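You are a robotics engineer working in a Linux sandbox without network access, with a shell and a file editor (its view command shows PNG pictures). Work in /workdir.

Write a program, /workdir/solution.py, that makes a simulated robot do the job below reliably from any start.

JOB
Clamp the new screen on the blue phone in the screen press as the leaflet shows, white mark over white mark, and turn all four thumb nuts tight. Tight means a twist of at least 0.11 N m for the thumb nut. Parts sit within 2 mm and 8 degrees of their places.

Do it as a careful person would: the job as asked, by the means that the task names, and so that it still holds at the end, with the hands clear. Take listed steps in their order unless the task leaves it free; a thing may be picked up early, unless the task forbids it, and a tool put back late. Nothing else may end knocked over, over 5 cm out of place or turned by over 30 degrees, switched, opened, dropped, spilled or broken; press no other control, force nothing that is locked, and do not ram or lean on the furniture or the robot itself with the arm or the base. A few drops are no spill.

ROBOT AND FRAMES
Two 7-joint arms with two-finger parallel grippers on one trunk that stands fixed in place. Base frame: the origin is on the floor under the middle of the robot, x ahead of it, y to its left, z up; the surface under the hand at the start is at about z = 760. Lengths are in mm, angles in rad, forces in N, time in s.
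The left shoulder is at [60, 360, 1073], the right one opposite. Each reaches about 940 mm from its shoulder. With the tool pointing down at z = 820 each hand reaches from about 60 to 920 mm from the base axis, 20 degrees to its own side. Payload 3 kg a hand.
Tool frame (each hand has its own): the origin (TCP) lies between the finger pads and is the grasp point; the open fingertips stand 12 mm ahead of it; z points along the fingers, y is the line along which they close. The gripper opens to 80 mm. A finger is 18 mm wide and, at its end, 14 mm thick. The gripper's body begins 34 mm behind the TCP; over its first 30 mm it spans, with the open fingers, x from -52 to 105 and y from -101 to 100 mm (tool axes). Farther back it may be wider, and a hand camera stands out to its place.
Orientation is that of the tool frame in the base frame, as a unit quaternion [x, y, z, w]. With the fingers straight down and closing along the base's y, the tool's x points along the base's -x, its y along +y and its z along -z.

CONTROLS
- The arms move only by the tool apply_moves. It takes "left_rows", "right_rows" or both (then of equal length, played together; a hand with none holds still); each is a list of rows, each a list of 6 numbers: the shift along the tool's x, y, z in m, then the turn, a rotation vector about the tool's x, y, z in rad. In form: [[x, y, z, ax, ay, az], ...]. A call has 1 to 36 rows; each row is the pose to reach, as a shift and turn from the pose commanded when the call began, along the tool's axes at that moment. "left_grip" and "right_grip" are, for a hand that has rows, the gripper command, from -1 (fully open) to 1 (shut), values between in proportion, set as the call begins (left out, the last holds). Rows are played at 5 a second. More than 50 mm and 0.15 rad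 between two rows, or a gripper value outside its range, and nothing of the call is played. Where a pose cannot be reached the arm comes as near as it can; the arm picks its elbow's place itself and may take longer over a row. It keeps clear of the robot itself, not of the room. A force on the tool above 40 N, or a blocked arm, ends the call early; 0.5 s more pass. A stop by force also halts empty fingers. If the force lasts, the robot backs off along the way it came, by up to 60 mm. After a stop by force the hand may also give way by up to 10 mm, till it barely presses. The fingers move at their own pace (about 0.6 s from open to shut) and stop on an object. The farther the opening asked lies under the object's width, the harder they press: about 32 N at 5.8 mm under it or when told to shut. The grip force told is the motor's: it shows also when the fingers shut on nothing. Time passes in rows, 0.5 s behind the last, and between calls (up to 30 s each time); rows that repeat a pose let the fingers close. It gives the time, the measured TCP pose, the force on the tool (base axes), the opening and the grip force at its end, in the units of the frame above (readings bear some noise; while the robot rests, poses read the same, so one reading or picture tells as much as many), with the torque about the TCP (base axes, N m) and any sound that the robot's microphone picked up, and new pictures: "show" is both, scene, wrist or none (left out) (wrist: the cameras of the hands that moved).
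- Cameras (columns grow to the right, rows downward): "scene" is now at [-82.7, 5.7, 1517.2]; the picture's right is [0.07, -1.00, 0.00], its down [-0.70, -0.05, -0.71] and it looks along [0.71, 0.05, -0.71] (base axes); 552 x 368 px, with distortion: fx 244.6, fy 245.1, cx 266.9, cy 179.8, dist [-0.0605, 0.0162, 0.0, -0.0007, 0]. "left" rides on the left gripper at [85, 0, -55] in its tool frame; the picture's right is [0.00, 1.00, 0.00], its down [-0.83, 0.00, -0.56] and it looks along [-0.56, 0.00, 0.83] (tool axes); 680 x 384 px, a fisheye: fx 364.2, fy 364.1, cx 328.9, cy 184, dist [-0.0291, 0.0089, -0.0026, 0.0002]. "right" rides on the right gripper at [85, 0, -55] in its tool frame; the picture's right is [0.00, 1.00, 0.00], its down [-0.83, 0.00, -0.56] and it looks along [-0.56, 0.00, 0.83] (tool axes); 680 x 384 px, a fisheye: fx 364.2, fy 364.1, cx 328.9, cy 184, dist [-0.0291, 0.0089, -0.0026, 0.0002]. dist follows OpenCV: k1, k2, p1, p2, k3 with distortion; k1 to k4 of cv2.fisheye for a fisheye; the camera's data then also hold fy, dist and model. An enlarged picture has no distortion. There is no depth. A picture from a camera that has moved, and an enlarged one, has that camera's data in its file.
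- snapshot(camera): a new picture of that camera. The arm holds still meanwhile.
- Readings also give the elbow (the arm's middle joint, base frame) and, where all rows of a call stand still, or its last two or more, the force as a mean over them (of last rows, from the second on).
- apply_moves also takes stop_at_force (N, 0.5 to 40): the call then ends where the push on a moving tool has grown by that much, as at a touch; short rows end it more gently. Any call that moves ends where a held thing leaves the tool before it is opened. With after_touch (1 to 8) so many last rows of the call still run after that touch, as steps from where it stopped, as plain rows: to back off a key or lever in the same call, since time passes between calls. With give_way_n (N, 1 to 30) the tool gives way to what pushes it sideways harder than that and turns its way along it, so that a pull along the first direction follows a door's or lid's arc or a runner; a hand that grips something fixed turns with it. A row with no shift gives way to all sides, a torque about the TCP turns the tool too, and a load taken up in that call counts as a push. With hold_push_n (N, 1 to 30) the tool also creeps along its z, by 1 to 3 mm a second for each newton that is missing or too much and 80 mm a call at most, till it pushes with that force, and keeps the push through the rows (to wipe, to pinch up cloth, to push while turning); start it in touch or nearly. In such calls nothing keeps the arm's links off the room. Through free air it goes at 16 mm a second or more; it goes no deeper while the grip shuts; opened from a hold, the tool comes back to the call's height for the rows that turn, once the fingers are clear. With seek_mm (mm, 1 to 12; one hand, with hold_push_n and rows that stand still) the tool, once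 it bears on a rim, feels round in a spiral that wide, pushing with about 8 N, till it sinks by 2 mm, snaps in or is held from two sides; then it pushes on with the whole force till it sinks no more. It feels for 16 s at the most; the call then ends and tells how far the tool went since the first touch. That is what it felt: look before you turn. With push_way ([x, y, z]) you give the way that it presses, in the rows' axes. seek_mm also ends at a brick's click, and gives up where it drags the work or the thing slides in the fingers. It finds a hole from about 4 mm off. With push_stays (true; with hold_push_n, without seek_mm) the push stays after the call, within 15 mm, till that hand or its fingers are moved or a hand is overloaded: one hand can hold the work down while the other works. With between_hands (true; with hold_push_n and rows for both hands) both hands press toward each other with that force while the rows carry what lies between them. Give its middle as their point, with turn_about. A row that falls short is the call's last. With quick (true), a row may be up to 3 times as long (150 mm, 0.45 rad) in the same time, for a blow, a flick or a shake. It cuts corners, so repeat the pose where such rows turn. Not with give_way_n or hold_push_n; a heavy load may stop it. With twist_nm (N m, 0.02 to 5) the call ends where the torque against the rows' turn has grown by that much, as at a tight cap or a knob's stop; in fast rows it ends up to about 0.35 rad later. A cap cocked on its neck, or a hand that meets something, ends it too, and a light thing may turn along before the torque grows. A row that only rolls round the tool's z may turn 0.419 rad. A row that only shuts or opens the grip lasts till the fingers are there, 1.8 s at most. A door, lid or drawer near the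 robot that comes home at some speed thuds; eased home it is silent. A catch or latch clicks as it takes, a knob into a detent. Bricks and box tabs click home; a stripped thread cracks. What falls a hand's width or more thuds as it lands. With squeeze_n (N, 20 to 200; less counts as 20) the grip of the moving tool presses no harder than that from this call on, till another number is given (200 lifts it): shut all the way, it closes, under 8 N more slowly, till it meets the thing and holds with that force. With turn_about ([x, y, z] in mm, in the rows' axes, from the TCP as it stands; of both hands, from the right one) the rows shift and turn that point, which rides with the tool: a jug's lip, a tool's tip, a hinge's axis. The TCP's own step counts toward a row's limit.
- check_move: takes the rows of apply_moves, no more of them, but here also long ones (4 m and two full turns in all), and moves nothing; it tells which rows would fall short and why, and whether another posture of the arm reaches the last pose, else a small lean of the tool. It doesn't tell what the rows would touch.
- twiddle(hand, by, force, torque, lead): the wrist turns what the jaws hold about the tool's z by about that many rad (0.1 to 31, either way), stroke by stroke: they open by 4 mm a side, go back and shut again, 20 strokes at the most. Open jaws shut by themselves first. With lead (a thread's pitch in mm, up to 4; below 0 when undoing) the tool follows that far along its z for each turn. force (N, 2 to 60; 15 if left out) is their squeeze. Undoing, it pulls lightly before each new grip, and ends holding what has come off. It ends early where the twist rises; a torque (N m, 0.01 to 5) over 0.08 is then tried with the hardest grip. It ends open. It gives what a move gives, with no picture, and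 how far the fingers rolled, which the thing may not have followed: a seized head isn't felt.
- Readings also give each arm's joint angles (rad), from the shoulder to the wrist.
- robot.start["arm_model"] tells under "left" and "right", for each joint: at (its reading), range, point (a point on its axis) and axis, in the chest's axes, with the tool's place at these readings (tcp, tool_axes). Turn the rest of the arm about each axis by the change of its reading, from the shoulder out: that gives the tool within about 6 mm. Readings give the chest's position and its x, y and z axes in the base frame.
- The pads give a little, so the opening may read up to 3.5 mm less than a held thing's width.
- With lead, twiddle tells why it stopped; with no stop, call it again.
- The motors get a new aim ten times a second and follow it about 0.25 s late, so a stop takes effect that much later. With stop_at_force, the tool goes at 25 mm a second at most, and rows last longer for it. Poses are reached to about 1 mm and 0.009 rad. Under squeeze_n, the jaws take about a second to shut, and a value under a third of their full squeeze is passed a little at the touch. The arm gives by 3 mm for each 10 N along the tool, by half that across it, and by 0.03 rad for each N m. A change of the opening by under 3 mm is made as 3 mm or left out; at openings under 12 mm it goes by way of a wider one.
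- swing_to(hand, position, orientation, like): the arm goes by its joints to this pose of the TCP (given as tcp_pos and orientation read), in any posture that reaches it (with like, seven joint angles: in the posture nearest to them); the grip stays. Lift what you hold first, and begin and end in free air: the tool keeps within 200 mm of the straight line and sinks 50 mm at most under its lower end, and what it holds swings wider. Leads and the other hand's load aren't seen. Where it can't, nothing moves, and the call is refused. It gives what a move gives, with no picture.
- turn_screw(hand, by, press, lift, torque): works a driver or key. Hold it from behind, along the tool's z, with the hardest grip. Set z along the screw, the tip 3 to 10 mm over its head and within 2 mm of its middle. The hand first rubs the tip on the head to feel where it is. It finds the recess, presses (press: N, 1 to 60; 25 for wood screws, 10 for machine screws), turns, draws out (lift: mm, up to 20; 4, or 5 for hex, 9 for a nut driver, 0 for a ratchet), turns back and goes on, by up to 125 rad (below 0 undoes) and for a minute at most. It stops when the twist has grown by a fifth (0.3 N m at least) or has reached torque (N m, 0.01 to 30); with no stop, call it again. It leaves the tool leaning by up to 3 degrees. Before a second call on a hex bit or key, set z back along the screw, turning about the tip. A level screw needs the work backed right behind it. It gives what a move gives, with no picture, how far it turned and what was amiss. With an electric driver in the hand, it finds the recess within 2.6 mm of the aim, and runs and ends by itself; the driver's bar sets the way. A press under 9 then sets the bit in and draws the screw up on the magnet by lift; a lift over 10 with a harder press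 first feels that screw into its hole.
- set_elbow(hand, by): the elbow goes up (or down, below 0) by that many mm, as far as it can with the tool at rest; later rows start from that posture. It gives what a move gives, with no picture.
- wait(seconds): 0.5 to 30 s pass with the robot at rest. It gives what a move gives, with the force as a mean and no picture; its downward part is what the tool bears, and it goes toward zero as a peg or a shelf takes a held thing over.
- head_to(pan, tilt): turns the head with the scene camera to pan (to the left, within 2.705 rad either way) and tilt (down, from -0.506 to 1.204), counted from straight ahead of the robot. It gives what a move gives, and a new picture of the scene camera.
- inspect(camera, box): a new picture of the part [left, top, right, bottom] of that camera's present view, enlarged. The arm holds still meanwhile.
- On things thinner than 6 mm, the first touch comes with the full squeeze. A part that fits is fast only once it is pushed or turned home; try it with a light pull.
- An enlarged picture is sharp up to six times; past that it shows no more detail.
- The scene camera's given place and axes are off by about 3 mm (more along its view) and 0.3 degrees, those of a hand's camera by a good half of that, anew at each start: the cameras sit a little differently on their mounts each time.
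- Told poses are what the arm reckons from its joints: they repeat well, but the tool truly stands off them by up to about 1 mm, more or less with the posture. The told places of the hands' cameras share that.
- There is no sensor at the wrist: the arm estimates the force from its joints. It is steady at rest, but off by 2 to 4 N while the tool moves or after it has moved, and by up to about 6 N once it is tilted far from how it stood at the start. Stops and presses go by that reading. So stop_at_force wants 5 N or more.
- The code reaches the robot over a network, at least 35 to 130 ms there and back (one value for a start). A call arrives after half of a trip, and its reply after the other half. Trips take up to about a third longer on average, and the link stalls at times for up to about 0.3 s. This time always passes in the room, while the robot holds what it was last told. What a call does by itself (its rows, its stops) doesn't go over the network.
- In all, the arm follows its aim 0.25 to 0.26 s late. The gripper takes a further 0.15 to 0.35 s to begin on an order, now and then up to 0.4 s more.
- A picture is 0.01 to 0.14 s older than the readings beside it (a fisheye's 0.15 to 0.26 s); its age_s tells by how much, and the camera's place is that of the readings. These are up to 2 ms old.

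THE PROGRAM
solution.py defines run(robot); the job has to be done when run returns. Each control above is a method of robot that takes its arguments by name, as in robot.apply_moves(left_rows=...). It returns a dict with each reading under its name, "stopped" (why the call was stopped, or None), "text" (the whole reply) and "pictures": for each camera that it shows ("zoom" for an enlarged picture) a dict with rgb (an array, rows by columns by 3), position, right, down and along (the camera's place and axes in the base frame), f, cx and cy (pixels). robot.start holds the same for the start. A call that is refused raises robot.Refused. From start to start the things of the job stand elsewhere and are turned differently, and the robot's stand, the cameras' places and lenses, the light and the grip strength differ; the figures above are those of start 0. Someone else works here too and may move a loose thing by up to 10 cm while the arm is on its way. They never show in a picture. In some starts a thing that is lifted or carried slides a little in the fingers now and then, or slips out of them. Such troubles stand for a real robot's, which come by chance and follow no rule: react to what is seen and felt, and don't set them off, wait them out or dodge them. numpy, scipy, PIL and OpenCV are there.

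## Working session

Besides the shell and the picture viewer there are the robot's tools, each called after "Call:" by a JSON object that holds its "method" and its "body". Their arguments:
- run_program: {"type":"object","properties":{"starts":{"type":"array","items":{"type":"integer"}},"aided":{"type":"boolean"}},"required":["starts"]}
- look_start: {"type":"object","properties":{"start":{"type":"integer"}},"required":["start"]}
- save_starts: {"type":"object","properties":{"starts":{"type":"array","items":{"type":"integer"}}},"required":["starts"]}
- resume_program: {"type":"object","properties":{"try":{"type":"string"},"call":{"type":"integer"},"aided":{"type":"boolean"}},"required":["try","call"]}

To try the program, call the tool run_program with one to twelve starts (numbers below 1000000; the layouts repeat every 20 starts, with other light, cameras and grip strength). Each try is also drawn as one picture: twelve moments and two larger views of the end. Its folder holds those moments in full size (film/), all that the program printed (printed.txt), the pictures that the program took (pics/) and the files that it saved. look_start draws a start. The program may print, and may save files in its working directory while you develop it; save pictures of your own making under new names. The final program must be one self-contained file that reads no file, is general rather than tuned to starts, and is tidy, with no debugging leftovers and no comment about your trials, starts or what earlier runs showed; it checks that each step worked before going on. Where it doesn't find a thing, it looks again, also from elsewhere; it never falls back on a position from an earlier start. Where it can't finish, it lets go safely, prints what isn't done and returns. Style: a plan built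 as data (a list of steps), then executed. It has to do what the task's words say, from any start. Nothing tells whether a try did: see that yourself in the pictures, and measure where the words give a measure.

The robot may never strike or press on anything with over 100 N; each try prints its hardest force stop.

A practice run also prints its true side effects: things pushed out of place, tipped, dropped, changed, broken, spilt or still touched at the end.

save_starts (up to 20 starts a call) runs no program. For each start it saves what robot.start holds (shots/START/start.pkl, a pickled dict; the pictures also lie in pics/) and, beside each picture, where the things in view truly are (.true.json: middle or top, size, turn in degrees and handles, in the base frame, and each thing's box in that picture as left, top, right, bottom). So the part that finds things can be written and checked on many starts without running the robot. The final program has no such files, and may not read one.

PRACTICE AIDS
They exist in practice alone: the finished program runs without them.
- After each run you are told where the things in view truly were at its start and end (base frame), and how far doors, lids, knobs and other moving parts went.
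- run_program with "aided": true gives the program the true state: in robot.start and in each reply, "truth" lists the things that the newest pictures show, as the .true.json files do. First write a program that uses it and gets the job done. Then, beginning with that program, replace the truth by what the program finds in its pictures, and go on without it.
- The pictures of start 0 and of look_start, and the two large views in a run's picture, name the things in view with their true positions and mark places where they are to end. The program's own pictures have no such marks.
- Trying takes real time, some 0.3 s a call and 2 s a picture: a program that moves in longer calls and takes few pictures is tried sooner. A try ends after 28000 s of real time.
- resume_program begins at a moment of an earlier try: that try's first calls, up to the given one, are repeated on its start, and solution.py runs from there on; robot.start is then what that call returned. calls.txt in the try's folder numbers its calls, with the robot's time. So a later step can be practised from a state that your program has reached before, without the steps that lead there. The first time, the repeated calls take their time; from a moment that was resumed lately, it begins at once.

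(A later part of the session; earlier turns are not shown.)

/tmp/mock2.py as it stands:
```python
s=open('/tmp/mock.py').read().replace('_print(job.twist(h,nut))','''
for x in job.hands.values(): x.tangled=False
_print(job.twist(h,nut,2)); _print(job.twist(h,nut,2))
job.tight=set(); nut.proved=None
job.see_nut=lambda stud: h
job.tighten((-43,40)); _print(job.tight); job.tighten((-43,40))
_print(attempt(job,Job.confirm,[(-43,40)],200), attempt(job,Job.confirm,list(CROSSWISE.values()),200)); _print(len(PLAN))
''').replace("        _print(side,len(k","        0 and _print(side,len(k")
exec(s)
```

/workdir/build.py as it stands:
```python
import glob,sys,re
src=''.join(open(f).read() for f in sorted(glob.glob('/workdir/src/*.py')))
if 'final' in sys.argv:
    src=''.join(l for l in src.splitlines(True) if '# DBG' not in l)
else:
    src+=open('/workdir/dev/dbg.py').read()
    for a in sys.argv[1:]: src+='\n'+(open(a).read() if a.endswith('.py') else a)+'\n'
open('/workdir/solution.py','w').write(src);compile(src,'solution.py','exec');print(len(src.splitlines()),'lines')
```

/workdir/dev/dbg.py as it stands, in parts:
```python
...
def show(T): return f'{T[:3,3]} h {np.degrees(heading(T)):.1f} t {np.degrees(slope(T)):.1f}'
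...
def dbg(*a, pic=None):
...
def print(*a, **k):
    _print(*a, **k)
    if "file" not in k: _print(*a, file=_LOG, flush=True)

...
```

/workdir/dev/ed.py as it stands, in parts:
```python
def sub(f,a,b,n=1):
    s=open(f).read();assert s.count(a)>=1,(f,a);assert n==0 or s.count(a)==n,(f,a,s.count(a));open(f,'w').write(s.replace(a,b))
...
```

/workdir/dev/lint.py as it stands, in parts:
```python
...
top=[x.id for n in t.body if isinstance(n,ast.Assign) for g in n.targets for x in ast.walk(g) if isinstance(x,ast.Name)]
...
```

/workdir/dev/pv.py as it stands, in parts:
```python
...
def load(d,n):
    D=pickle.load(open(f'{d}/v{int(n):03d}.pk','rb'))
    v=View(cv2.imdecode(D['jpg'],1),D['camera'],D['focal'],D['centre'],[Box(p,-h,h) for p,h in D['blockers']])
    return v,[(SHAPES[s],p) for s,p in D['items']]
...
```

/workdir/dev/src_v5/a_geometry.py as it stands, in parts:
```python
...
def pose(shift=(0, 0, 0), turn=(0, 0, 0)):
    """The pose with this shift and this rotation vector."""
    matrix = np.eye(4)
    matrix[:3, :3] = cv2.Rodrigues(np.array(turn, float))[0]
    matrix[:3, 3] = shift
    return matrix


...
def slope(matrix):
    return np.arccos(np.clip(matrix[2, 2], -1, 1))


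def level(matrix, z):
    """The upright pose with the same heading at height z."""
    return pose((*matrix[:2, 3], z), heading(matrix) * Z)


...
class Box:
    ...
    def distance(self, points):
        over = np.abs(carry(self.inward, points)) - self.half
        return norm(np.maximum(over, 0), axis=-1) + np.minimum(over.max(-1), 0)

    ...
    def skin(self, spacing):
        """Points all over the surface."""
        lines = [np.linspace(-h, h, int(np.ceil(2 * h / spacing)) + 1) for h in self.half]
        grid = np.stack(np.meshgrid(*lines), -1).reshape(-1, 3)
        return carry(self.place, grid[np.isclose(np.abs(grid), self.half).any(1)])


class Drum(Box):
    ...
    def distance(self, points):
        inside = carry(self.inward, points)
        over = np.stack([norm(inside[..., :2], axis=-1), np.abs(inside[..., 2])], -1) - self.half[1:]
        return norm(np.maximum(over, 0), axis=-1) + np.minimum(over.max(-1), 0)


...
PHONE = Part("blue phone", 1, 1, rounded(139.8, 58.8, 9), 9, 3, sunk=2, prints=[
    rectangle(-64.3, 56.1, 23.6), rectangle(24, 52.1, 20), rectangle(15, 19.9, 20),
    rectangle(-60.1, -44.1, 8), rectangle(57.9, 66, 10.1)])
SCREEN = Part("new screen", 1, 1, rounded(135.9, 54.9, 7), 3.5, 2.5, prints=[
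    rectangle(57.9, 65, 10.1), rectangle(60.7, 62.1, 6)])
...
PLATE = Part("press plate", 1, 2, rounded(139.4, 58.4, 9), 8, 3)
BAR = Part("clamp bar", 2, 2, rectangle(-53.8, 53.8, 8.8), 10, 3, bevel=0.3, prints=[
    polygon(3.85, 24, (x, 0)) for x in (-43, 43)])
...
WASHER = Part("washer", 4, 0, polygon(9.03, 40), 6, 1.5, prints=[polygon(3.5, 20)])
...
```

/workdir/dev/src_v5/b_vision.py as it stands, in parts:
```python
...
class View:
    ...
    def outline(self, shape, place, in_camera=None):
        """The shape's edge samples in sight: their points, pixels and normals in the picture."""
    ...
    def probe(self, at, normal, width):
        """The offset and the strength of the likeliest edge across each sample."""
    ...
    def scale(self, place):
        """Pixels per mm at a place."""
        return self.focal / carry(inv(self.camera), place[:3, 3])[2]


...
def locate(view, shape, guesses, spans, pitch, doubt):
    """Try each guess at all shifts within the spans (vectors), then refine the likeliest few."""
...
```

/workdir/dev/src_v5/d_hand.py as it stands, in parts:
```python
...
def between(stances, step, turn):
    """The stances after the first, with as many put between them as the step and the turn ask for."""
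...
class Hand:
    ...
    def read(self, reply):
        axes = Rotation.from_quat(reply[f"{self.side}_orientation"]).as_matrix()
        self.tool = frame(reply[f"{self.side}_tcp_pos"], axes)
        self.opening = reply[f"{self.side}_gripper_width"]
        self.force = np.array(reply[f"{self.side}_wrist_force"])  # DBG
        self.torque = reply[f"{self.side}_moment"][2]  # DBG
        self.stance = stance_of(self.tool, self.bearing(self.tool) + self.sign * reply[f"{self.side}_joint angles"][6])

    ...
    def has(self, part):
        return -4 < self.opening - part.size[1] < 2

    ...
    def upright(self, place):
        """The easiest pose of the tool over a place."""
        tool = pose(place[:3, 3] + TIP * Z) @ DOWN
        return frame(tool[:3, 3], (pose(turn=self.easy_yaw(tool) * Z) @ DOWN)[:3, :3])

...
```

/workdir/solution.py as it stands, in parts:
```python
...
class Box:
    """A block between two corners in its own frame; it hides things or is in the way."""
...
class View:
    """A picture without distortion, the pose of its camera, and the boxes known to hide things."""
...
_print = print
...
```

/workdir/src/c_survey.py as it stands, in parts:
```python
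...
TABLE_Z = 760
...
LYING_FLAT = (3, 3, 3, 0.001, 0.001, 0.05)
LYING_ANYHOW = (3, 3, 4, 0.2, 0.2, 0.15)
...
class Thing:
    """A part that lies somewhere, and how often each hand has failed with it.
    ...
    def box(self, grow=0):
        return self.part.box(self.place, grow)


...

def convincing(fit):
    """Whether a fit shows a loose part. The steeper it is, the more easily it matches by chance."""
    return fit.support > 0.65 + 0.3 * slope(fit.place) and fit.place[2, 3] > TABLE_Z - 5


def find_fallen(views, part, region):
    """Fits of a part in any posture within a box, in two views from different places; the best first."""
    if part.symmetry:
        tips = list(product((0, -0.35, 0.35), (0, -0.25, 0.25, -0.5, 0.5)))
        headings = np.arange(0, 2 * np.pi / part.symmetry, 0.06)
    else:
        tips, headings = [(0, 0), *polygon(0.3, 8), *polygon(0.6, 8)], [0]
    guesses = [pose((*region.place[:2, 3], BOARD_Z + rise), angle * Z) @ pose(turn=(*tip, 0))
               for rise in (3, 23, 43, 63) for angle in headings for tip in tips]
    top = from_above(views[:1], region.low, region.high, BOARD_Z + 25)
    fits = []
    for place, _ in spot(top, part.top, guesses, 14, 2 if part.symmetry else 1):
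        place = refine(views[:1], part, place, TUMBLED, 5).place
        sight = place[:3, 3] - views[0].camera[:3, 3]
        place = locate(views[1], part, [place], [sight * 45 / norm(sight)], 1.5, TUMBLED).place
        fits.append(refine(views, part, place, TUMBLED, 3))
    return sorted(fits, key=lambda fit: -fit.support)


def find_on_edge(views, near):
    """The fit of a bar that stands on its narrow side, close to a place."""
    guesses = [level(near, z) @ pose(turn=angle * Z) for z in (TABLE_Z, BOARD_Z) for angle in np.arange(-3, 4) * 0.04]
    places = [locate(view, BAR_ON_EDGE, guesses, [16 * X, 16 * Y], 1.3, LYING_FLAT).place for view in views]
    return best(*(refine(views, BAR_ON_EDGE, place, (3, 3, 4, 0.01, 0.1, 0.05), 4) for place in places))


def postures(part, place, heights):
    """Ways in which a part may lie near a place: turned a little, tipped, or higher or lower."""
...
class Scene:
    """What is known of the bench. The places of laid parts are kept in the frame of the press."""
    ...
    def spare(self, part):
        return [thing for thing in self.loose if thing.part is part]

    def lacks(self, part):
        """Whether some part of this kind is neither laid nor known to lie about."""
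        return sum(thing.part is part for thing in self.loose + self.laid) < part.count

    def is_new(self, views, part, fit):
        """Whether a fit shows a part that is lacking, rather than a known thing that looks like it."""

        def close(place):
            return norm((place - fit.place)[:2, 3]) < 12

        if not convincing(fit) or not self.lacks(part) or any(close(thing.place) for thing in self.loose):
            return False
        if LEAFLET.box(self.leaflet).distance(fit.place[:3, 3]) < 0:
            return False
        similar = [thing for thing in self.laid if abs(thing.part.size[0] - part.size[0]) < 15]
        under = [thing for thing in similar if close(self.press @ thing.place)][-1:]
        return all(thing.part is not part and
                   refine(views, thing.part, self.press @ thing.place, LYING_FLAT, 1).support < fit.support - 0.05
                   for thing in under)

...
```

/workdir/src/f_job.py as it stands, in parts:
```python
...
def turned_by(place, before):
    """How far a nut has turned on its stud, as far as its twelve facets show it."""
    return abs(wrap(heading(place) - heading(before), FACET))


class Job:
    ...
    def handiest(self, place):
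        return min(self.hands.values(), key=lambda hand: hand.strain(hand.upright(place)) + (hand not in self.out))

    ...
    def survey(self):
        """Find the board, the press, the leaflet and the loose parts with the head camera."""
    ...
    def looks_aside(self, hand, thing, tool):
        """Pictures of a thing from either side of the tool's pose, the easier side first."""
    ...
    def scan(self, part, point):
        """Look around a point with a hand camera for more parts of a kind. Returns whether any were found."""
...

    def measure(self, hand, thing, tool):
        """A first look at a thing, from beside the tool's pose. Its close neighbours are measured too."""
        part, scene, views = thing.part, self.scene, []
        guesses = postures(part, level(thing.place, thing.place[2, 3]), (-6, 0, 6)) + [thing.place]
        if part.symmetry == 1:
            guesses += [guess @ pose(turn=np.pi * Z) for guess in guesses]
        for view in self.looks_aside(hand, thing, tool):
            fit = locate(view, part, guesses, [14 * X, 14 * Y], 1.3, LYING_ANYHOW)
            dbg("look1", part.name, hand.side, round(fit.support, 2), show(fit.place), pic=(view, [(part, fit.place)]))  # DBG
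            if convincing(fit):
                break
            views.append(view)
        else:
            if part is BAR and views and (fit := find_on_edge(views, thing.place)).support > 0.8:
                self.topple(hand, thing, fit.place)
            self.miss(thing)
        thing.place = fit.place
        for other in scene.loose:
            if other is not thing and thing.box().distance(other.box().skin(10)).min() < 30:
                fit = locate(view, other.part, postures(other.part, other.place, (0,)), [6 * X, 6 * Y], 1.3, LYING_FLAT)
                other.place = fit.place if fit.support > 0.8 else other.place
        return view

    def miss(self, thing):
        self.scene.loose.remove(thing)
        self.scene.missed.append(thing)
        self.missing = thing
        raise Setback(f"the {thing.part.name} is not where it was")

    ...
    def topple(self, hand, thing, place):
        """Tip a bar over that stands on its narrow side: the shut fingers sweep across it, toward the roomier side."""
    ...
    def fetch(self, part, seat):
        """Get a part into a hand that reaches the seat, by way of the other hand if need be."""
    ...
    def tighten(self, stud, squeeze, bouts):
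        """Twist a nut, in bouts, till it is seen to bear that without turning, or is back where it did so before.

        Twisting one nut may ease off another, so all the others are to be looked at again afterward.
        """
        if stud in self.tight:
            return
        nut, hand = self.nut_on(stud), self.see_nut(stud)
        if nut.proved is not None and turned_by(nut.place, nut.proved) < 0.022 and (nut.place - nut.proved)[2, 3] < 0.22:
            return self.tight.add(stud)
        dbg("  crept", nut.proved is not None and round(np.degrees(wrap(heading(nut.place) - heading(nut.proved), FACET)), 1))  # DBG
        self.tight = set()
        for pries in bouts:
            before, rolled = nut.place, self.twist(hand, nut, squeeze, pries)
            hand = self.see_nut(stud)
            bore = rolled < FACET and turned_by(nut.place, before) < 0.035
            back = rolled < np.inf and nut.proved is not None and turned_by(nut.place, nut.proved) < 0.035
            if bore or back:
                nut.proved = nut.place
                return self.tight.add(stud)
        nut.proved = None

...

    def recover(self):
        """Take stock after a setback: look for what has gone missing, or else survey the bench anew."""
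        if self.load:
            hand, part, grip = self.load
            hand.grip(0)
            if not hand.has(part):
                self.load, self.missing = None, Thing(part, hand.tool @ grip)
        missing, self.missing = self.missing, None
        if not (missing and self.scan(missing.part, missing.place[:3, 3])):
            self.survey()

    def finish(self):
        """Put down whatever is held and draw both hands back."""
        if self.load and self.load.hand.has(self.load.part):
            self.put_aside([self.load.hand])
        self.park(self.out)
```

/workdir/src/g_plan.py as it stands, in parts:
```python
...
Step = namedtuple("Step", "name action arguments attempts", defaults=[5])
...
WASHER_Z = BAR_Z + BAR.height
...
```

```bash
cd /workdir && grep -n "convincing" src/*.py; grep -n "def upright" -A8 src/d_hand.py; cat > /tmp/e1.py <<'EOF'
exec(open('/workdir/dev/ed.py').read())
between(C,'def convincing(fit):','def find_fallen','''def bears_prints(view, part, place):
    """Whether a picture shows the prints on a part's top, as far as they are in sight."""
    prints = copy(part)
    prints.top, prints.foot = part.top[len(part.rim):], part.foot[:0]
    _, at, normal = view.outline(prints, place)
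    if len(at) < 8:
        return True
    offset, strength = view.probe(at, normal, 1.4)
    return np.mean((np.abs(offset) < max(1.2, 0.25 * view.scale(place))) & (strength > 0.5)) > 0.5


def convincing(views, part, fit):
    """Whether a fit shows a loose part. The steeper it is, the more easily it matches by chance."""
    if fit.support < 0.65 + 0.3 * slope(fit.place) or fit.place[2, 3] < TABLE_Z - 5:
        return False
    return part not in (PHONE, SCREEN) or any(bears_prints(view, part, fit.place) for view in views)


''')
sub(C,'''        if not convincing(fit) or not self.lacks(part) or any(close(thing.place) for thing in self.loose):
''','''        if not (convincing(views, part, fit) and self.lacks(part)) or any(close(thing.place) for thing in self.loose):
''')
between(F,'    def measure(self, hand, thing, tool):','    def miss(self','''    def glance(self, hand, thing, tool):
        """Look at a thing from beside the tool's pose. Returns the pictures, and its place if it is there."""
        part, views = thing.part, []
        guesses = postures(part, level(thing.place, thing.place[2, 3]), (-6, 0, 6)) + [thing.place]
        if part.symmetry == 1:
            guesses += [guess @ pose(turn=np.pi * Z) for guess in guesses]
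        for view in self.looks_aside(hand, thing, tool):
            views.append(view)
            fit = locate(view, part, guesses, [14 * X, 14 * Y], 1.3, LYING_ANYHOW)
            dbg("look1", part.name, hand.side, round(fit.support, 2), show(fit.place), convincing([view], part, fit), pic=(view, [(part, fit.place)]))  # DBG
            if convincing([view], part, fit):
                return views, fit.place
        return views, None

    def measure(self, hand, thing, tool):
        """A first look at a thing. Its close neighbours are measured too."""
        views, place = self.glance(hand, thing, tool)
        if place is None:
            if thing.part is BAR and (fit := find_on_edge(views, thing.place)).support > 0.8:
                self.topple(hand, thing, fit.place)
            self.miss(thing)
        thing.place, view = place, views[-1]
        for other in self.scene.loose:
            if other is not thing and thing.box().distance(other.box().skin(10)).min() < 30:
                fit = locate(view, other.part, postures(other.part, other.place, (0,)), [6 * X, 6 * Y], 1.3, LYING_FLAT)
                other.place = fit.place if fit.support > 0.8 else other.place
        return view

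''')
between(F,'    def recover(self):','    def finish(self','''    def unmask(self, missing):
        """Look whether a missing phone or screen was taken for a part like it. Returns whether it was."""
        for other in self.scene.loose:
            if missing.part in (PHONE, SCREEN) and other.part in (PHONE, SCREEN, PLATE):
                hand, rise = self.handiest(other.place), (other.part.height - missing.part.height) * Z
                _, place = self.glance(hand, Thing(missing.part, pose(rise) @ other.place), hand.upright(other.place))
                if place is not None:
                    other.place = pose(-rise) @ missing.place
                    self.scene.loose.append(Thing(missing.part, place))
                    return True
        return False

    def recover(self):
        """Take stock after a setback: look for what has gone missing, or else survey the bench anew."""
        if self.load:
            hand, part, grip = self.load
            hand.grip(0)
            if not hand.has(part):
                self.load, self.missing = None, Thing(part, hand.tool @ grip)
        missing, self.missing = self.missing, None
        if not (missing and (self.scan(missing.part, missing.place[:3, 3]) or self.unmask(missing))):
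            self.survey()

''')
sub(F,'''        if nut.proved is not None and turned_by(nut.place, nut.proved) < 0.022 and (nut.place - nut.proved)[2, 3] < 0.22:
            return self.tight.add(stud)
''','''        if nut.proved is not None:
            if turned_by(nut.place, nut.proved) < 0.022 and nut.place[2, 3] < nut.proved[2, 3] + 0.22:
                return self.tight.add(stud)
''')
EOF
python3 /tmp/e1.py; python3 build.py final; python3 dev/lint.py; cat /tmp/mock.py; cat src/d_hand.py
```

```text
src/c_survey.py:121:def convincing(fit):
src/c_survey.py:188:        if not convincing(fit) or not self.lacks(part) or any(close(thing.place) for thing in self.loose):
src/f_job.py:233:            if convincing(fit):
135:    def upright(self, place):
136-        """The easiest pose of the tool over a place."""
137-        tool = pose(place[:3, 3] + TIP * Z) @ DOWN
138-        return frame(tool[:3, 3], (pose(turn=self.easy_yaw(tool) * Z) @ DOWN)[:3, :3])
139-
140-    def strain(self, tool):
141-        """Zero for a pose that is easy to reach, growing toward the arm's limits.
142-
143-        A wrist that is nearly straight cannot lean aside without the whole arm winding up.
1692 lines
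undefined set()
unused ['run']
self attrs set()
long []
import os,pickle; os.chdir('/tmp'); exec(open('/workdir/solution.py').read())
class Rb:
    class Refused(Exception): pass
    last={'clock':0}
    def rep(s,side):
        h=job.hands[side]; T=s.T[side]
        yaw=s.yaw[side]
        return {f'{side}_orientation':Rotation.from_matrix(T[:3,:3]).as_quat(),f'{side}_tcp_pos':T[:3,3],f'{side}_gripper_width':s.w,f'{side}_wrist_force':[0,0,0],f'{side}_moment':[0,0,s.tq],f'{side}_joint angles':[0]*6+[h.sign*(yaw-h.bearing(T))],'stopped':None,'text':''}
    def apply_moves(s,**k):
        side='left' if 'left_rows' in k else 'right'; s.side=side
        r=k[side+'_rows'][-1]; s.T[side]=s.T[side]@pose(np.array(r[:3])*1000,r[3:]); 
        new=stance_of(s.T[side],s.yaw[side])[3]; d=s.yaw[side]-new; s.yaw[side]=new
        if side+'_grip' in k: s.shut=k[side+'_grip']>0.9; s.w=23.5 if s.shut else 40*(1-k[side+'_grip']); s.tq=0
        elif s.shut:
            s.ang+=d
            if s.ang>6: s.w=23.5+min(1.7,(s.ang-6)*6); s.tq=0.3
        _print(side,len(k[side+'_rows']),np.round(r,4),{a:b for a,b in k.items() if 'rows' not in a},round(new,2),s.T[side][:3,3])
        return s.rep(side)
    def wait(s,**k): return s.rep(s.side)
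rb=Rb(); job=load_state(rb,'/workdir/runs/039_start53/state26.pk')
rb.T={k:h.tool for k,h in job.hands.items()}; rb.yaw={k:h.stance[3] for k,h in job.hands.items()}; rb.w=35; rb.tq=0; rb.shut=False; rb.ang=3
h=job.hands['right']; nut=job.nut_on((-43,40)); 
_print(h.aim,nut.flats)
h.go(h.aim*[1,1,1,0,0,0])
_print(job.twist(h,nut))


# ---------------------------------------------------------------------------------------- hands

DOWN = np.diag([-1.0, 1.0, -1.0, 1.0])
RISE, YAW = np.eye(6)[2:4]
TIP = 12
SQUEEZE = 20
GUARD = 6
SHOULDER = np.array([60, 360, 1073])
UPPER_ARM, FOREARM, WRIST_BACK, WRIST_ASIDE = 327, 393, 210, 88
OUT_OF_REACH = "the pose is out of reach"


def tool_at(stance):
    """A stance is x, y, z, the unwrapped yaw, and the lean about the base's x and y."""
    return pose(stance[:3], (*stance[4:], 0)) @ pose(turn=stance[3] * Z) @ DOWN


def stance_of(tool, near_yaw):
    axis = np.cross(-Z, tool[:3, 2])
    lean = axis / np.sinc(np.arcsin(min(norm(axis), 1)) / np.pi)
    yaw = heading(pose(turn=-lean) @ tool @ DOWN)
    return np.array([*tool[:3, 3], near_yaw + wrap(yaw - near_yaw), *lean[:2]])


def between(stances, step, turn):
    """The stances after the first, with as many put between them as the step and the turn ask for."""
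    path = []
    for start, end in zip(stances, stances[1:]):
        change = end - start
        count = max(1, int(np.ceil(max(norm(change[:3]) / step, (abs(change[3]) + norm(change[4:])) / turn))))
        path += [start + change * (k + 1) / count for k in range(count)]
    return path


def finger_boxes(tool, opening):
    sections = ((9, 15, -6, TIP), (10, 21, -16, -6), (10, 27, -45, -16))
    return [Box(tool @ pose(turn=turn * Z), (-x, opening / 2, low), (x, opening / 2 + thick, high))
            for turn in (0, np.pi) for x, thick, low, high in sections]


@lru_cache(maxsize=None)
def hand_skin(opening):
    """Points all over the fingers, the gripper's body, its camera and the wrist, in the tool's frame."""
    body = (((-22, -90, -40), (22, 90, -33)), ((-22, -98, -45), (22, 98, -40)), ((-22, -102, -105), (22, 102, -45)),
            ((-52, -15, -82), (-22, 15, -45)), ((22, -14, -85), (108, 14, -47)))
    return np.vstack([box.skin(4) for box in finger_boxes(pose(), opening)] +
                     [Box(pose(), low, high).skin(12) for low, high in body] +
                     [Box(pose(), (-50, -50, -260), (50, 50, -105)).skin(35)])


def room(tool, opening, boxes):
    """How far the hand keeps from the nearest of the boxes."""
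    points = carry(tool, hand_skin(round(opening)))
    low, high = points.min(0) - 12, points.max(0) + 12
    near = [box for box in boxes if (box.low < high).all() and (box.high > low).all()]
    inside = [points[((points > box.low - 12) & (points < box.high + 12)).all(1)] for box in near]
    return min([12.0] + [box.distance(some).min() for box, some in zip(near, inside) if len(some)])


def camera_of(picture):
    return frame(picture["position"], np.c_[picture["right"], picture["down"], picture["along"]])


def zoom_box(lens, points):
    """The box of a camera's picture that holds these points, which are given in the camera's frame."""
    off_axis = np.maximum(norm(points[:, :2], axis=1), 1e-9)
    if lens.get("model") == "fisheye":
        radius, terms = np.minimum(np.arctan2(off_axis, points[:, 2]), 1.3), lens["dist"]
    else:
        radius, terms = off_axis / points[:, 2], lens["dist"][:2]
    radius = radius * np.polyval([*terms[::-1], 1], radius ** 2)
    at = lens["f"] * points[:, :2] * (radius / off_axis)[:, None] + (lens["cx"], lens["cy"])
    size = np.array(lens["rgb"].shape[1::-1])
    low, high = np.clip(at.min(0), 0, size - 20), np.clip(at.max(0), 20, size)
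    return [int(v) for v in (*low, *np.maximum(high, low + 20))]


class Hand:
    """One arm with its gripper and its camera."""

    def __init__(self, robot, side):
        self.robot, self.side, self.sign = robot, side, 1 if side == "left" else -1
        self.read(robot.start)
        self.aim = self.stance
        self.lens = robot.start["pictures"][side]
        self.mount = inv(self.tool) @ camera_of(self.lens)
        self.camera_error = np.zeros(6)
        self.easy_joints = [float(angle) for angle in robot.start[f"{side}_joint angles"]]
        self.calibrated = self.steady = self.tangled = False

    def read(self, reply):
        axes = Rotation.from_quat(reply[f"{self.side}_orientation"]).as_matrix()
        self.tool = frame(reply[f"{self.side}_tcp_pos"], axes)
        self.opening = reply[f"{self.side}_gripper_width"]
        self.force = np.array(reply[f"{self.side}_wrist_force"])  # DBG
        self.torque = reply[f"{self.side}_moment"][2]  # DBG
        self.stance = stance_of(self.tool, self.bearing(self.tool) + self.sign * reply[f"{self.side}_joint angles"][6])

    def take_over(self, reply):
        """Go on from wherever a call has left the tool."""
        self.read(reply)
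        self.aim, self.steady = self.stance, False

    def has(self, part):
        return -4 < self.opening - part.size[1] < 2

    def from_shoulder(self, tool):
        """The way from the shoulder to the wrist."""
        return carry(tool, -WRIST_BACK * Z) - SHOULDER * (1, self.sign, 1)

    def reach(self, tool):
        return norm(self.from_shoulder(tool)[:2])

    def bearing(self, tool):
        return np.arctan2(*self.from_shoulder(tool)[1::-1])

    def wrist(self, tool):
        """How far the wrist is bent in the upright plane of the arm, and how far the tool leans out of that plane."""
        x, y, rise = self.from_shoulder(tool)
        reach = np.hypot(x, y)
        ahead, aside = tool[:2, 2] @ ((x, -y), (y, x)) / reach
        span = np.hypot(reach - WRIST_ASIDE, rise)
        corner = np.arccos(np.clip((FOREARM ** 2 + span ** 2 - UPPER_ARM ** 2) / (2 * FOREARM * span), -1, 1))
        return np.arcsin(rise / span) - corner + 1.36 - ahead, abs(aside)

    def easy_yaw(self, tool):
        """The yaw that puts the wrist in the middle of its range."""
        return self.bearing(tool) - self.sign * np.pi / 4

    def stance_for(self, tool):
        return stance_of(tool, self.easy_yaw(tool))

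    def upright(self, place):
        """The easiest pose of the tool over a place."""
        tool = pose(place[:3, 3] + TIP * Z) @ DOWN
        return frame(tool[:3, 3], (pose(turn=self.easy_yaw(tool) * Z) @ DOWN)[:3, :3])

    def strain(self, tool):
        """Zero for a pose that is easy to reach, growing toward the arm's limits.

        A wrist that is nearly straight cannot lean aside without the whole arm winding up.
        """
        reach, roll = self.reach(tool), abs(self.stance_for(tool)[3] - self.easy_yaw(tool))
        across = -self.sign * tool[1, 3]
        bend, aside = self.wrist(tool)
        cramp = max(0, 1.2 * aside - max(bend, 0) - 0.15)
        if not 270 < reach < 830 or roll > 2.8 or across > 270 or bend < -0.4 or cramp > 0.25:
            return np.inf
        return ((max(0, reach - 740) + max(0, 360 - reach) + max(0, across - 160)) / 15 +
                10 * max(0, roll - 2.2) + 25 * cramp + 15 * max(0, -0.05 - bend))

    def rows(self, start, stances):
        steps = [inv(tool_at(start)) @ tool_at(stance) for stance in stances]
        return [[float(v) for v in (*step[:3, 3] / 1000, *turn_of(step))] for step in steps]

    def can_follow(self, stances):
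        path = between([self.aim, *stances], 400, 1.2)
        reply = self.robot.check_move(**{f"{self.side}_rows": self.rows(self.aim, path)})
        return "fall short" not in reply["text"]

    def move(self, stances, step=40, turn=0.14, opening=None, **options):
        """Go through the stances. Returns why the move was stopped, or None."""
        if opening is not None:
            options[f"{self.side}_grip"] = float(np.clip(1 - opening / 40, -1, 1))
        path = between([self.aim, *stances], step, turn)
        while path:
            count = sum(1 for _ in takewhile(lambda stance: abs(stance[3] - self.aim[3]) < 2.9, path[:36]))
            reply = self.robot.apply_moves(**{f"{self.side}_rows": self.rows(self.aim, path[:count])}, **options)
            self.take_over(reply)
            goal, path = path[count - 1], path[count:]
            if reply["stopped"]:
                return reply["stopped"]
            if "out of reach" in reply["text"]:
                self.tangled = True
                return OUT_OF_REACH
            self.aim = goal
        return None

    def go(self, *stances, **options):
        stopped = self.move(stances, **options)
        if stopped:
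            raise Setback(f"the {self.side} arm was stopped: {stopped}")

    def untangle(self, stance):
        """Go by the joints to a stance, in the posture that the arm began with."""
        self.tangled, orientation = False, Rotation.from_matrix(tool_at(stance)[:3, :3]).as_quat()
        self.take_over(self.robot.swing_to(hand=self.side, position=stance[:3].tolist(),
                                           orientation=orientation.tolist(), like=self.easy_joints))

    def feel_to(self, stance, slow=8):
        """Go straight to a stance under the force guard, the last mm slowly. Returns how far it fell short.

        The guard may trip in free air, so a stop counts as a touch only if the tool gets no farther.
        """
        short = np.inf
        for _ in range(4):
            length = norm(stance[:3] - self.aim[:3])
            near = stance + (self.aim - stance) * slow / max(length, slow)
            early = between([self.aim, near], 5, 0.1) if length > slow else []
            if not self.move(early + between([near, stance], 2, 0.1), stop_at_force=GUARD):
                return 0.0
            short, before = norm(self.stance[:3] - stance[:3]), short
            if short < 1.5 or short > before - 1.5:
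                break
        return short

    def rest(self):
        """Let the arm come to rest, and bring the reckoned aim toward what it then reads."""
        if not self.steady:
            self.read(self.robot.wait(seconds=0.5))
            self.aim = self.aim + 0.2 * (self.stance - self.aim)
            self.steady = True

    def settle(self, stance):
        """Nudge the tool sideways till it reads as asked."""
        for _ in range(8):
            self.rest()
            miss = stance - self.stance
            if norm(miss[:2]) + 60 * abs(miss[3]) < 0.4:
                break
            self.go(self.aim + miss * (0.6, 0.6, 0, 0.6, 0, 0))

    def grip(self, opening, squeeze=SQUEEZE):
        """Open or shut the fingers and wait till they stand."""
        self.move([self.aim] * 2, opening=opening, squeeze_n=squeeze)
        for _ in range(4):
            before, self.steady = self.opening, False
            self.rest()
            if abs(self.opening - before) < 0.6:
                break

    def camera(self, tool, told_axes, error):
        """The true pose of the camera whose axes were told, given the error of its mount."""
        turn = tool[:3, :3] @ pose(turn=error[3:])[:3, :3] @ tool[:3, :3].T
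        return frame(carry(tool, self.mount[:3, 3] + error[:3]), turn @ told_axes)

    def look(self, box, blockers=()):
        """An enlarged picture of a box."""
        self.rest()
        corners = carry(inv(self.tool @ self.mount), box.corners())
        picture = self.robot.inspect(camera=self.side, box=zoom_box(self.lens, corners))["pictures"]["zoom"]
        camera = self.camera(self.tool, camera_of(picture)[:3, :3], self.camera_error)
        blockers = finger_boxes(self.tool, self.opening) + list(blockers)
        return View(picture["rgb"], camera, picture["f"], (picture["cx"], picture["cy"]), blockers)
```

```bash
cd /workdir && for s in 69 74 75; do echo == $s; grep "^==" runs/043_start$s/log.txt | head -13 | cut -c1-80; done; grep -n -B8 -A8 dragged runs/043_start74/log.txt | cut -c1-170 | head -60; python3 -c "
import pickle
for s in (69,74,75):
    import re
    print(s, open(f'/workdir/runs/043_start{s}/replies.txt').readline()[:200])
"; ls runs/043_start69 | head -20; nproc
```

```text
== 69
== 0 survey the bench call 0 clock 0.0 
== 1 calibrate the right camera call 9 clock 6.2 
== 2 calibrate the left camera call 18 clock 33.4 
== 3 lay the bed pad call 29 clock 54.0 
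== 4 lay the phone call 54 clock 85.6 
== 5 lay the screen, mark over mark call 79 clock 116.6 
== 6 lay the cushion pad call 120 clock 159.7 
== 7 lay the press plate call 145 clock 187.3 
== 8 lay the right bar call 192 clock 253.1 
== 9 lay the left bar call 244 clock 320.1 
== 10 lay the far left washer call 270 clock 352.2 
== 11 lay the near right washer call 301 clock 397.1 
== 12 lay the far right washer call 326 clock 426.5 
== 74
== 0 survey the bench call 0 clock 0.0 
== 1 calibrate the right camera call 9 clock 5.9 
== 2 calibrate the left camera call 18 clock 33.7 
== 3 lay the bed pad call 29 clock 53.9 
== 4 lay the phone call 54 clock 87.8 
== 5 lay the screen, mark over mark call 153 clock 286.0 
== 6 lay the cushion pad call 180 clock 321.1 
== 7 lay the press plate call 206 clock 356.1 
== 8 lay the right bar call 231 clock 385.0 
== 9 lay the left bar call 255 clock 414.0 
== 10 lay the far left washer call 289 clock 457.5 
== 11 lay the near right washer call 313 clock 488.8 
== 12 lay the far right washer call 338 clock 524.4 
== 75
== 0 survey the bench call 0 clock 0.0 
== 1 calibrate the right camera call 9 clock 5.7 
== 2 calibrate the left camera call 18 clock 33.6 
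== 3 lay the bed pad call 29 clock 53.0 
== 4 lay the phone call 55 clock 88.9 
29-scan blue phone 0.47 [716.88 204.83 797.91] h -118.9 t 33.4 False 
30-scan blue phone 0.45 [519.33 184.78 773.13] h 89.8 t 7.2 False 
31-scan blue phone 0.45 [719.28 133.57 792.88] h 105.7 t 40.2 False 
32-scan blue phone 0.42 [716.21 213.46 801.1 ] h -130.9 t 34.3 False 
33-scan blue phone 0.25 [551.76 195.12 741.37] h 52.2 t 38.3 False 
34-scan blue phone 0.24 [518.98 180.32 793.02] h 136.5 t 39.3 False 
35-scan blue phone 0.23 [538.23 195.96 789.04] h 47.7 t 40.3 False 
36-look1 blue phone left 0.83 [589.57 211.3  766.69] h 90.1 t 0.5 #14
37:dragged [16.  0.] [2.49 0.01] [0.2 1.5 1. ] 
38-look1 blue phone left 0.83 [590.46 211.27 766.42] h 90.1 t 0.5 #15
39:dragged [16.  0.] [0.31 0.14] [-1.3  2.5  4.6] 
40-look1 blue phone left 0.83 [590.51 211.36 766.52] h 90.1 t 0.5 #16
41:dragged [16.  0.] [3.24 0.05] [0.4 1.2 0.6] 
42-look1 blue phone left 0.82 [591.56 211.13 766.58] h 90.1 t 0.5 #17
43:dragged [16.  0.] [1.3  0.28] [-0.5  1.8  0.5] 
44-look1 blue phone left 0.83 [591.44 210.89 766.6 ] h 90.1 t 0.5 #18
45:dragged [16.  0.] [16.  0.] [-3.4  0.5  3. ] 
46-look1 blue phone right 0.86 [597.29 210.65 766.59] h 89.5 t 0.1 #19
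47-look2 0.89 [597.05 210.53 766.86] h 89.6 t 0.3 #20
48-grasp [597.11 210.55 780.06   1.56  -0.     0.  ] 63.8 hold [ 0.   0.  13.2  0.   0.   0. ] room 2.6 
49-gripped 58.8 [0.1 0.2 2. ] 
50-  load 0.86 [-0.06  0.08 -0.33] [-0.3 -0.   0. ] | 0.85 [-0.04  0.08 -0.34] [-0.3 -0.   0. ] #21
51-  press 0.91 [666.83 -10.1  765.92] h 0.1 t 0.1 #22
52-  hover [-0.2  -1.3   0.33] [ 0.78 -1.03  3.43] 
53-  down 0.0 [-0.5   0.47  0.71] [-0.2 -0.3  3.1] 
69 1 apply_moves {'left_rows': (9, array([208.8, 262.9,  31.2,   0. ,   0. ,   0. ]))} 2.4 [ 380.   439.7 1049.6] [ 0.5 -1.4 -0.2] 80.1 [-0.04 -0.69 -0.2   2.75 -0.14  1.07 -0.13] 

74 1 apply_moves {'left_rows': (10, array([264.9, 260.6,  29.4,   0. ,   0. ,   0. ]))} 2.6 [ 380.   439.9 1050.1] [ 0.6  0.8 -1.7] 80.1 [-0.05 -0.69 -0.18  2.75 -0.13  1.07 -0.14] 

75 1 apply_moves {'left_rows': (6, array([138.6, 173.6, -11. ,   0. ,   0. ,   0. ]))} 1.8 [ 380.1  439.5 1049.3] [ 1.   2.2 -1.9] 80.0 [-0.09 -0.69 -0.15  2.76 -0.1   1.07 -0.16] 

calls.txt
film
film.png
log.txt
pics
printed.txt
replies.txt
solution.py
state00.pk
state01.pk
state02.pk
state03.pk
state04.pk
state05.pk
state06.pk
state07.pk
state08.pk
state09.pk
state10.pk
state11.pk
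2
```

```bash
cd /workdir && python3 build.py && cat > /tmp/mk.py <<'EOF'
import os,glob,re; os.chdir('/tmp'); exec(open('/workdir/solution.py').read())
for lg in sorted(glob.glob('/workdir/runs/0[234]*/log.txt')):
    for l in open(lg):
        m=re.match(r'scan (new screen|blue phone) ([\d.]+) .* (True|False) #(\d+)',l)
        if not m or float(m[2])<0.65: continue
        p=os.path.dirname(lg)+f'/v{int(m[4]):03d}.pk'
        if not os.path.exists(p): continue
        d=pickle.load(open(p,'rb'))
        v=View(cv2.imdecode(d['jpg'],1),d['camera'],d['focal'],d['centre'],[Box(pl,-h,h) for pl,h in d['blockers']])
        part=SCREEN if 'screen' in m[1] else PHONE; pl=d['items'][0][1]
        pr=copy(part); pr.top,pr.foot=part.top[len(part.rim):],part.foot[:0]
        _,at,n=v.outline(pr,pl)
        sh=-1
        if len(at)>=8:
            o,s=v.probe(at,n,1.4); sh=np.mean((np.abs(o)<max(1.2,.25*v.scale(pl)))&(s>.5))
        _print(lg.split('/')[-2],m[1],m[2],m[3],len(at),round(sh,2),bears_prints(v,part,pl),round(v.scale(pl),1),show(pl))
EOF
python3 /tmp/mk.py | tail -50
sed -e "s/job.twist(h,nut,2)/job.twist(h,nut,30,2)/g" -e "s/job.tighten((-43,40))/job.tighten((-43,40),30,(2,2))/g" /tmp/mock2.py > /tmp/mock3.py; python3 /tmp/mock3.py
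```

```text
1793 lines
026_start32 new screen 0.84 True 34 0.71 True 1.7 [466.01 234.61 772.88] h 90.3 t 20.2
026_start32 new screen 0.85 True 34 1.0 True 1.6 [466.75 234.86 769.56] h 89.3 t 2.3
026_start40 blue phone 0.93 True 226 1.0 True 1.7 [649.97 265.55 767.09] h 90.4 t 0.4
026_start40 blue phone 0.65 False 226 0.58 True 1.5 [747.49 210.38 803.28] h 72.4 t 44.4
026_start48 new screen 0.76 True 34 0.71 True 1.7 [492.71 257.36 767.36] h 90.0 t 6.1
026_start48 new screen 0.83 True 34 1.0 True 1.7 [518.22 258.23 762.66] h 89.5 t 2.0
026_start48 new screen 0.72 False 34 0.56 True 1.5 [660.25 200.2  805.76] h -95.3 t 37.3
026_start48 new screen 0.69 False 34 0.65 True 1.7 [516.75 262.38 764.81] h 84.3 t 10.8
026_start48 new screen 0.66 False 0 -1 True 1.3 [682.12 271.69 778.59] h 58.6 t 38.1
033_start21 blue phone 0.9 True 226 1.0 True 1.6 [583.88 316.37 767.12] h 93.0 t 0.4
033_start21 blue phone 0.9 True 226 0.99 True 1.9 [610.82 151.77 808.89] h 90.3 t 16.5
034_start22 blue phone 0.88 True 226 1.0 True 1.7 [495.93 156.21 767.07] h 89.8 t 0.7
036_start20 blue phone 0.88 True 226 1.0 True 1.6 [679.37 277.02 767.33] h 86.9 t 0.5
036_start30 blue phone 0.95 True 226 1.0 True 1.6 [477.01 113.34 767.11] h 89.2 t 0.7
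040_start63 new screen 0.88 True 34 1.0 True 1.7 [572.75 233.7  774.8 ] h 89.9 t 0.7
043_start74 blue phone 0.9 True 226 1.0 True 1.7 [590.06 211.52 766.12] h 90.1 t 0.7
043_start74 blue phone 0.65 False 226 0.57 True 1.6 [681.46 168.87 821.57] h 81.7 t 44.2
043_start76 blue phone 0.9 True 226 1.0 True 1.7 [606.02 331.08 767.36] h 90.3 t 0.7
043_start77 blue phone 0.9 True 226 1.0 True 1.6 [588.02 209.29 766.45] h 91.5 t 0.5
[523.88 -20.03 896.8   -0.28   0.     0.  ] -0.2770029638318088
3.3379421944391545
0.3926990816987239
{(-43, 40)}
Setback: a thumb nut does not stay tight.
True False
59
```

```bash
cd /workdir && cat > dev/t1.py <<'EOF'
_spare = Scene.spare
Scene.spare = lambda s, part: [t for t in _spare(s, part) if not getattr(t, "skip", 0)]
_FULL = PLAN
def _branch(job):
    ws = job.scene.spare(WASHER)
    odd = [t for t in ws if norm(t.place[:2, 3] - (316, 303)) < 20]
    if odd:
        for t in ws: t.skip = t not in odd
        PLAN.append(Step("fetch odd washer", lambda job: job.fetch(WASHER, job.scene.press @ pose((-43, 40, WASHER_Z))), (), 2))
    else:
        PLAN.extend(s._replace(attempts=3) for s in _FULL[3:6])
PLAN = PLAN[:3] + [Step("branch", _branch, ())]
EOF
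python3 build.py "exec(open('/workdir/dev/t1.py').read())"; diff dev/src_v5/f_job.py src/f_job.py | grep -v "^---" | sed -n '1,400p' | grep -n -i -A60 "nut.place = " | cut -c1-150 | head -110
```

```text
1795 lines
56:<         nut.place = pose((*stud, seen[2, 3]), heading(seen) * Z)
57:>         nut.place = pose((*(inv(scene.press) @ fit.place)[:2, 3], seen[2, 3]), heading(seen) * Z)
58-556c564
59-<     def stroke(self, hand, nut):
60->     def stroke(self, hand, nut, squeeze):
61-562c570
62-<         hand.grip(0, squeeze=30)
63->         hand.grip(0, squeeze=squeeze)
64-578,579c586,587
65-<     def twist(self, hand, nut, pries):
66-<         """Give a nut strokes till it has resisted so many. Returns whether it did so within less than a facet."""
67->     def twist(self, hand, nut, squeeze, pries):
68->         """Give a nut strokes till it has resisted so many. Returns the angle rolled, infinite if it has not."""
69-583c591
70-<             rolled, pried = self.stroke(hand, nut)
71->             rolled, pried = self.stroke(hand, nut, squeeze)
72-588c596
73-<         return not pries and total < FACET
74->         return np.inf if pries else total
75-590,591c598,599
76-<     def tighten(self, stud):
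77-<         """Twist a nut till it is seen to bear that without turning, unless it still stands as it did then.
78->     def tighten(self, stud, squeeze, bouts):
79->         """Twist a nut, in bouts, till it is seen to bear that without turning, or is back where it did so before.
80-593c601
81-<         Twisting one nut may ease off its neighbour, so the others are to be looked at again afterward.
82->         Twisting one nut may ease off another, so all the others are to be looked at again afterward.
83-598,599c606,608
84-<         if nut.proved is not None and unturned(nut.place, nut.proved):
85-<             return self.tight.add(stud)
86->         if nut.proved is not None:
87->             if turned_by(nut.place, nut.proved) < 0.022 and nut.place[2, 3] < nut.proved[2, 3] + 0.22:
88->                 return self.tight.add(stud)
89-601,603c610,612
90-<         nut.proved, self.tight = None, set()
91-<         for pries in (2, 2, 6, 2, 6, 2, 6, 2):
92-<             before, resisted = nut.place, self.twist(hand, nut, pries)
93->         self.tight = set()
94->         for pries in bouts:
95->             before, rolled = nut.place, self.twist(hand, nut, squeeze, pries)
96-605c614,616
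97-<             if resisted and unturned(nut.place, before):
98->             bore = rolled < FACET and turned_by(nut.place, before) < 0.035
99->             back = rolled < np.inf and nut.proved is not None and turned_by(nut.place, nut.proved) < 0.035
100->             if bore or back:
101-607a619
102->         nut.proved = None
103-617a630,641
104->     def unmask(self, missing):
105->         """Look whether a missing phone or screen was taken for a part like it. Returns whether it was."""
106->         for other in self.scene.loose:
107->             if missing.part in (PHONE, SCREEN) and other.part in (PHONE, SCREEN, PLATE):
108->                 hand, rise = self.handiest(other.place), (other.part.height - missing.part.height) * Z
109->                 _, place = self.glance(hand, Thing(missing.part, pose(rise) @ other.place), hand.upright(other.place))
110->                 if place is not None:
111->                     other.place = pose(-rise) @ missing.place
112->                     self.scene.loose.append(Thing(missing.part, place))
113->                     return True
114->         return False
115-> 
116-626c650
117-<         if not (missing and self.scan(missing.part, missing.place[:3, 3])):
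```

Call:
{"method": "run_program", "body": {"starts": [69,74,75]}}

```text
start 69: the program ran to its end; ended at 145 s after 92 calls; force stops 0; side effects: none; picture: runs/044_start69/film.png
truly, at the start (base frame, mm): bed pad middle [541.0, 235.0, 775.0], turned -90.0 degrees; screenless phone middle [455.0, 235.0, 771.0], turned -90.0 degrees; new screen middle [369.0, 235.0, 775.0], turned -90.0 degrees; cushion pad middle [541.0, -155.0, 775.0], turned -90.0 degrees; press plate middle [337.0, -148.0, 770.0], turned -106.0 degrees; clamp bar middle [545.0, 375.0, 770.0], turned -40.0 degrees; clamp bar middle [481.0, -295.0, 770.0], turned 164.0 degrees; thick washer middle [316.0, 303.0, 767.0], turned -101.0 degrees; thick washer middle [322.0, 103.0, 769.0], turned -90.0 degrees; thick washer middle [330.0, 57.0, 769.0], turned -114.0 degrees; thick washer middle [471.0, -123.0, 769.0], turned -46.0 degrees; thumb nut middle [426.0, -6.0, 773.0], turned -69.0 degrees; thumb nut middle [404.0, 80.0, 773.0], turned -100.0 degrees; thumb nut middle [455.0, -189.0, 773.0], turned 29.0 degrees; thumb nut middle [308.0, 211.0, 768.0], turned 88.0 degrees; leaflet middle [695.0, 80.0, 893.0], turned -90.0 degrees
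truly, at the end (base frame, mm): bed pad middle [541.0, 235.0, 775.0], turned -90.0 degrees; screenless phone middle [455.0, 235.0, 771.0], turned -90.0 degrees; new screen middle [369.0, 235.0, 775.0], turned -90.0 degrees; cushion pad middle [541.0, -155.0, 775.0], turned -90.0 degrees; press plate middle [337.0, -148.0, 770.0], turned -106.0 degrees; clamp bar middle [544.0, 375.0, 770.0], turned -41.0 degrees; clamp bar middle [481.0, -295.0, 770.0], turned 164.0 degrees; thick washer middle [316.0, 303.0, 767.0], turned -104.0 degrees; thick washer middle [322.0, 103.0, 769.0], turned -90.0 degrees; thick washer middle [357.0, -159.0, 777.0], turned -113.0 degrees; thick washer middle [471.0, -123.0, 769.0], turned -46.0 degrees; thumb nut middle [426.0, -6.0, 773.0], turned -69.0 degrees; thumb nut middle [404.0, 80.0, 773.0], turned -100.0 degrees; thumb nut middle [455.0, -189.0, 773.0], turned 29.0 degrees; thumb nut middle [309.0, 211.0, 768.0], turned 88.0 degrees; picture frame strut middle [525.0, -626.0, 798.0], turned to 0.0 degrees (shut -88.0, open 0.0)
truly, parts that move: picture frame strut turns from -88 (shut) to 0 (open) degrees: 0 at the start, 0 to 0 on the way, 0 at the end
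Setback: the fingers met something on the way to the washer.
The screen is clamped and all four nuts are tight.

start 74: the program ran to its end; ended at 167 s after 121 calls; force stops 0; side effects: none; picture: runs/044_start74/film.png
truly, at the start (base frame, mm): bed pad middle [691.0, 185.0, 775.0], turned -90.0 degrees; screenless phone middle [605.0, 185.0, 771.0], turned -90.0 degrees; new screen middle [519.0, 185.0, 775.0], turned -90.0 degrees; cushion pad middle [691.0, -205.0, 775.0], turned -90.0 degrees; press plate middle [605.0, -205.0, 770.0], turned -90.0 degrees; clamp bar middle [620.0, 331.0, 769.0], turned 100.0 degrees; clamp bar middle [660.0, -318.0, 771.0], turned -110.0 degrees; thick washer middle [464.0, -157.0, 766.0], turned 28.0 degrees; thick washer middle [513.0, -229.0, 769.0], turned 51.0 degrees; thick washer middle [526.0, -320.0, 769.0], turned -24.0 degrees; thick washer middle [517.0, -157.0, 769.0], turned -178.0 degrees; thumb nut middle [560.0, 71.0, 773.0], turned -90.0 degrees; thumb nut middle [517.0, 6.0, 773.0], turned -149.0 degrees; thumb nut middle [463.0, 70.0, 770.0], turned -157.0 degrees; thumb nut middle [570.0, -14.0, 773.0], turned 150.0 degrees; leaflet middle [845.0, 30.0, 893.0], turned -90.0 degrees
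truly, at the end (base frame, mm): bed pad middle [667.0, -10.0, 784.0], turned -90.0 degrees; screenless phone middle [667.0, -9.0, 792.0], turned -90.0 degrees; new screen middle [668.0, -9.0, 797.0], turned -90.0 degrees; cushion pad middle [691.0, -205.0, 775.0], turned -90.0 degrees; press plate middle [605.0, -205.0, 770.0], turned -90.0 degrees; clamp bar middle [620.0, 331.0, 769.0], turned 100.0 degrees; clamp bar middle [660.0, -318.0, 771.0], turned -110.0 degrees; thick washer middle [464.0, -157.0, 766.0], turned 27.0 degrees; thick washer middle [513.0, -229.0, 769.0], turned 51.0 degrees; thick washer middle [526.0, -320.0, 769.0], turned -24.0 degrees; thick washer middle [517.0, -157.0, 769.0], turned -178.0 degrees; thumb nut middle [560.0, 71.0, 773.0], turned -90.0 degrees; thumb nut middle [517.0, 6.0, 773.0], turned -149.0 degrees; thumb nut middle [463.0, 69.0, 770.0], turned -155.0 degrees; thumb nut middle [570.0, -14.0, 773.0], turned 150.0 degrees
truly, parts that move: picture frame strut turns from -88 (shut) to 0 (open) degrees: 0 at the start, 0 to 0 on the way, 0 at the end
The screen is clamped and all four nuts are tight.

start 75: the program ran to its end; ended at 228 s after 167 calls; force stops 0; side effects: none; picture: runs/044_start75/film.png
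truly, at the start (base frame, mm): bed pad middle [641.0, 335.0, 775.0], turned -90.0 degrees; screenless phone middle [555.0, 335.0, 771.0], turned -90.0 degrees; new screen middle [469.0, 335.0, 775.0], turned -90.0 degrees; cushion pad middle [641.0, -55.0, 775.0], turned -90.0 degrees; press plate middle [555.0, -55.0, 770.0], turned -90.0 degrees; clamp bar middle [626.0, 472.0, 771.0], turned -147.0 degrees; clamp bar middle [530.0, -167.0, 771.0], turned 93.0 degrees; thick washer middle [417.0, 190.0, 767.0], turned -52.0 degrees; thick washer middle [496.0, 439.0, 769.0], turned -100.0 degrees; thick washer middle [513.0, 48.0, 769.0], turned 61.0 degrees; thick washer middle [452.0, -28.0, 769.0], turned -153.0 degrees; thumb nut middle [434.0, 58.0, 773.0], turned -84.0 degrees; thumb nut middle [497.0, 207.0, 773.0], turned -54.0 degrees; thumb nut middle [449.0, 115.0, 773.0], turned -130.0 degrees; thumb nut middle [447.0, -119.0, 773.0], turned -29.0 degrees; job board middle [555.0, 140.0, 766.0], turned -90.0 degrees
truly, at the end (base frame, mm): bed pad middle [617.0, 140.0, 784.0], turned -90.0 degrees; screenless phone middle [617.0, 140.0, 792.0], turned -90.0 degrees; new screen middle [617.0, 140.0, 797.0], turned -90.0 degrees; cushion pad middle [641.0, -55.0, 775.0], turned -90.0 degrees; press plate middle [555.0, -55.0, 770.0], turned -90.0 degrees; clamp bar middle [626.0, 472.0, 771.0], turned -147.0 degrees; clamp bar middle [530.0, -167.0, 771.0], turned 93.0 degrees; thick washer middle [417.0, 190.0, 767.0], turned -52.0 degrees; thick washer middle [496.0, 439.0, 769.0], turned -100.0 degrees; thick washer middle [513.0, 48.0, 769.0], turned 61.0 degrees; thick washer middle [452.0, -28.0, 769.0], turned -153.0 degrees; thumb nut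 middle [434.0, 58.0, 773.0], turned -84.0 degrees; thumb nut middle [497.0, 207.0, 773.0], turned -54.0 degrees; thumb nut middle [449.0, 115.0, 773.0], turned -130.0 degrees; thumb nut middle [447.0, -119.0, 773.0], turned -29.0 degrees; picture frame strut middle [625.0, -526.0, 798.0], turned to 0.0 degrees (shut -88.0, open 0.0)
truly, parts that move: picture frame strut turns from -88 (shut) to 0 (open) degrees: 0 at the start, 0 to 0 on the way, 0 at the end
Setback: the blue phone is not where it was.
The screen is clamped and all four nuts are tight.
```

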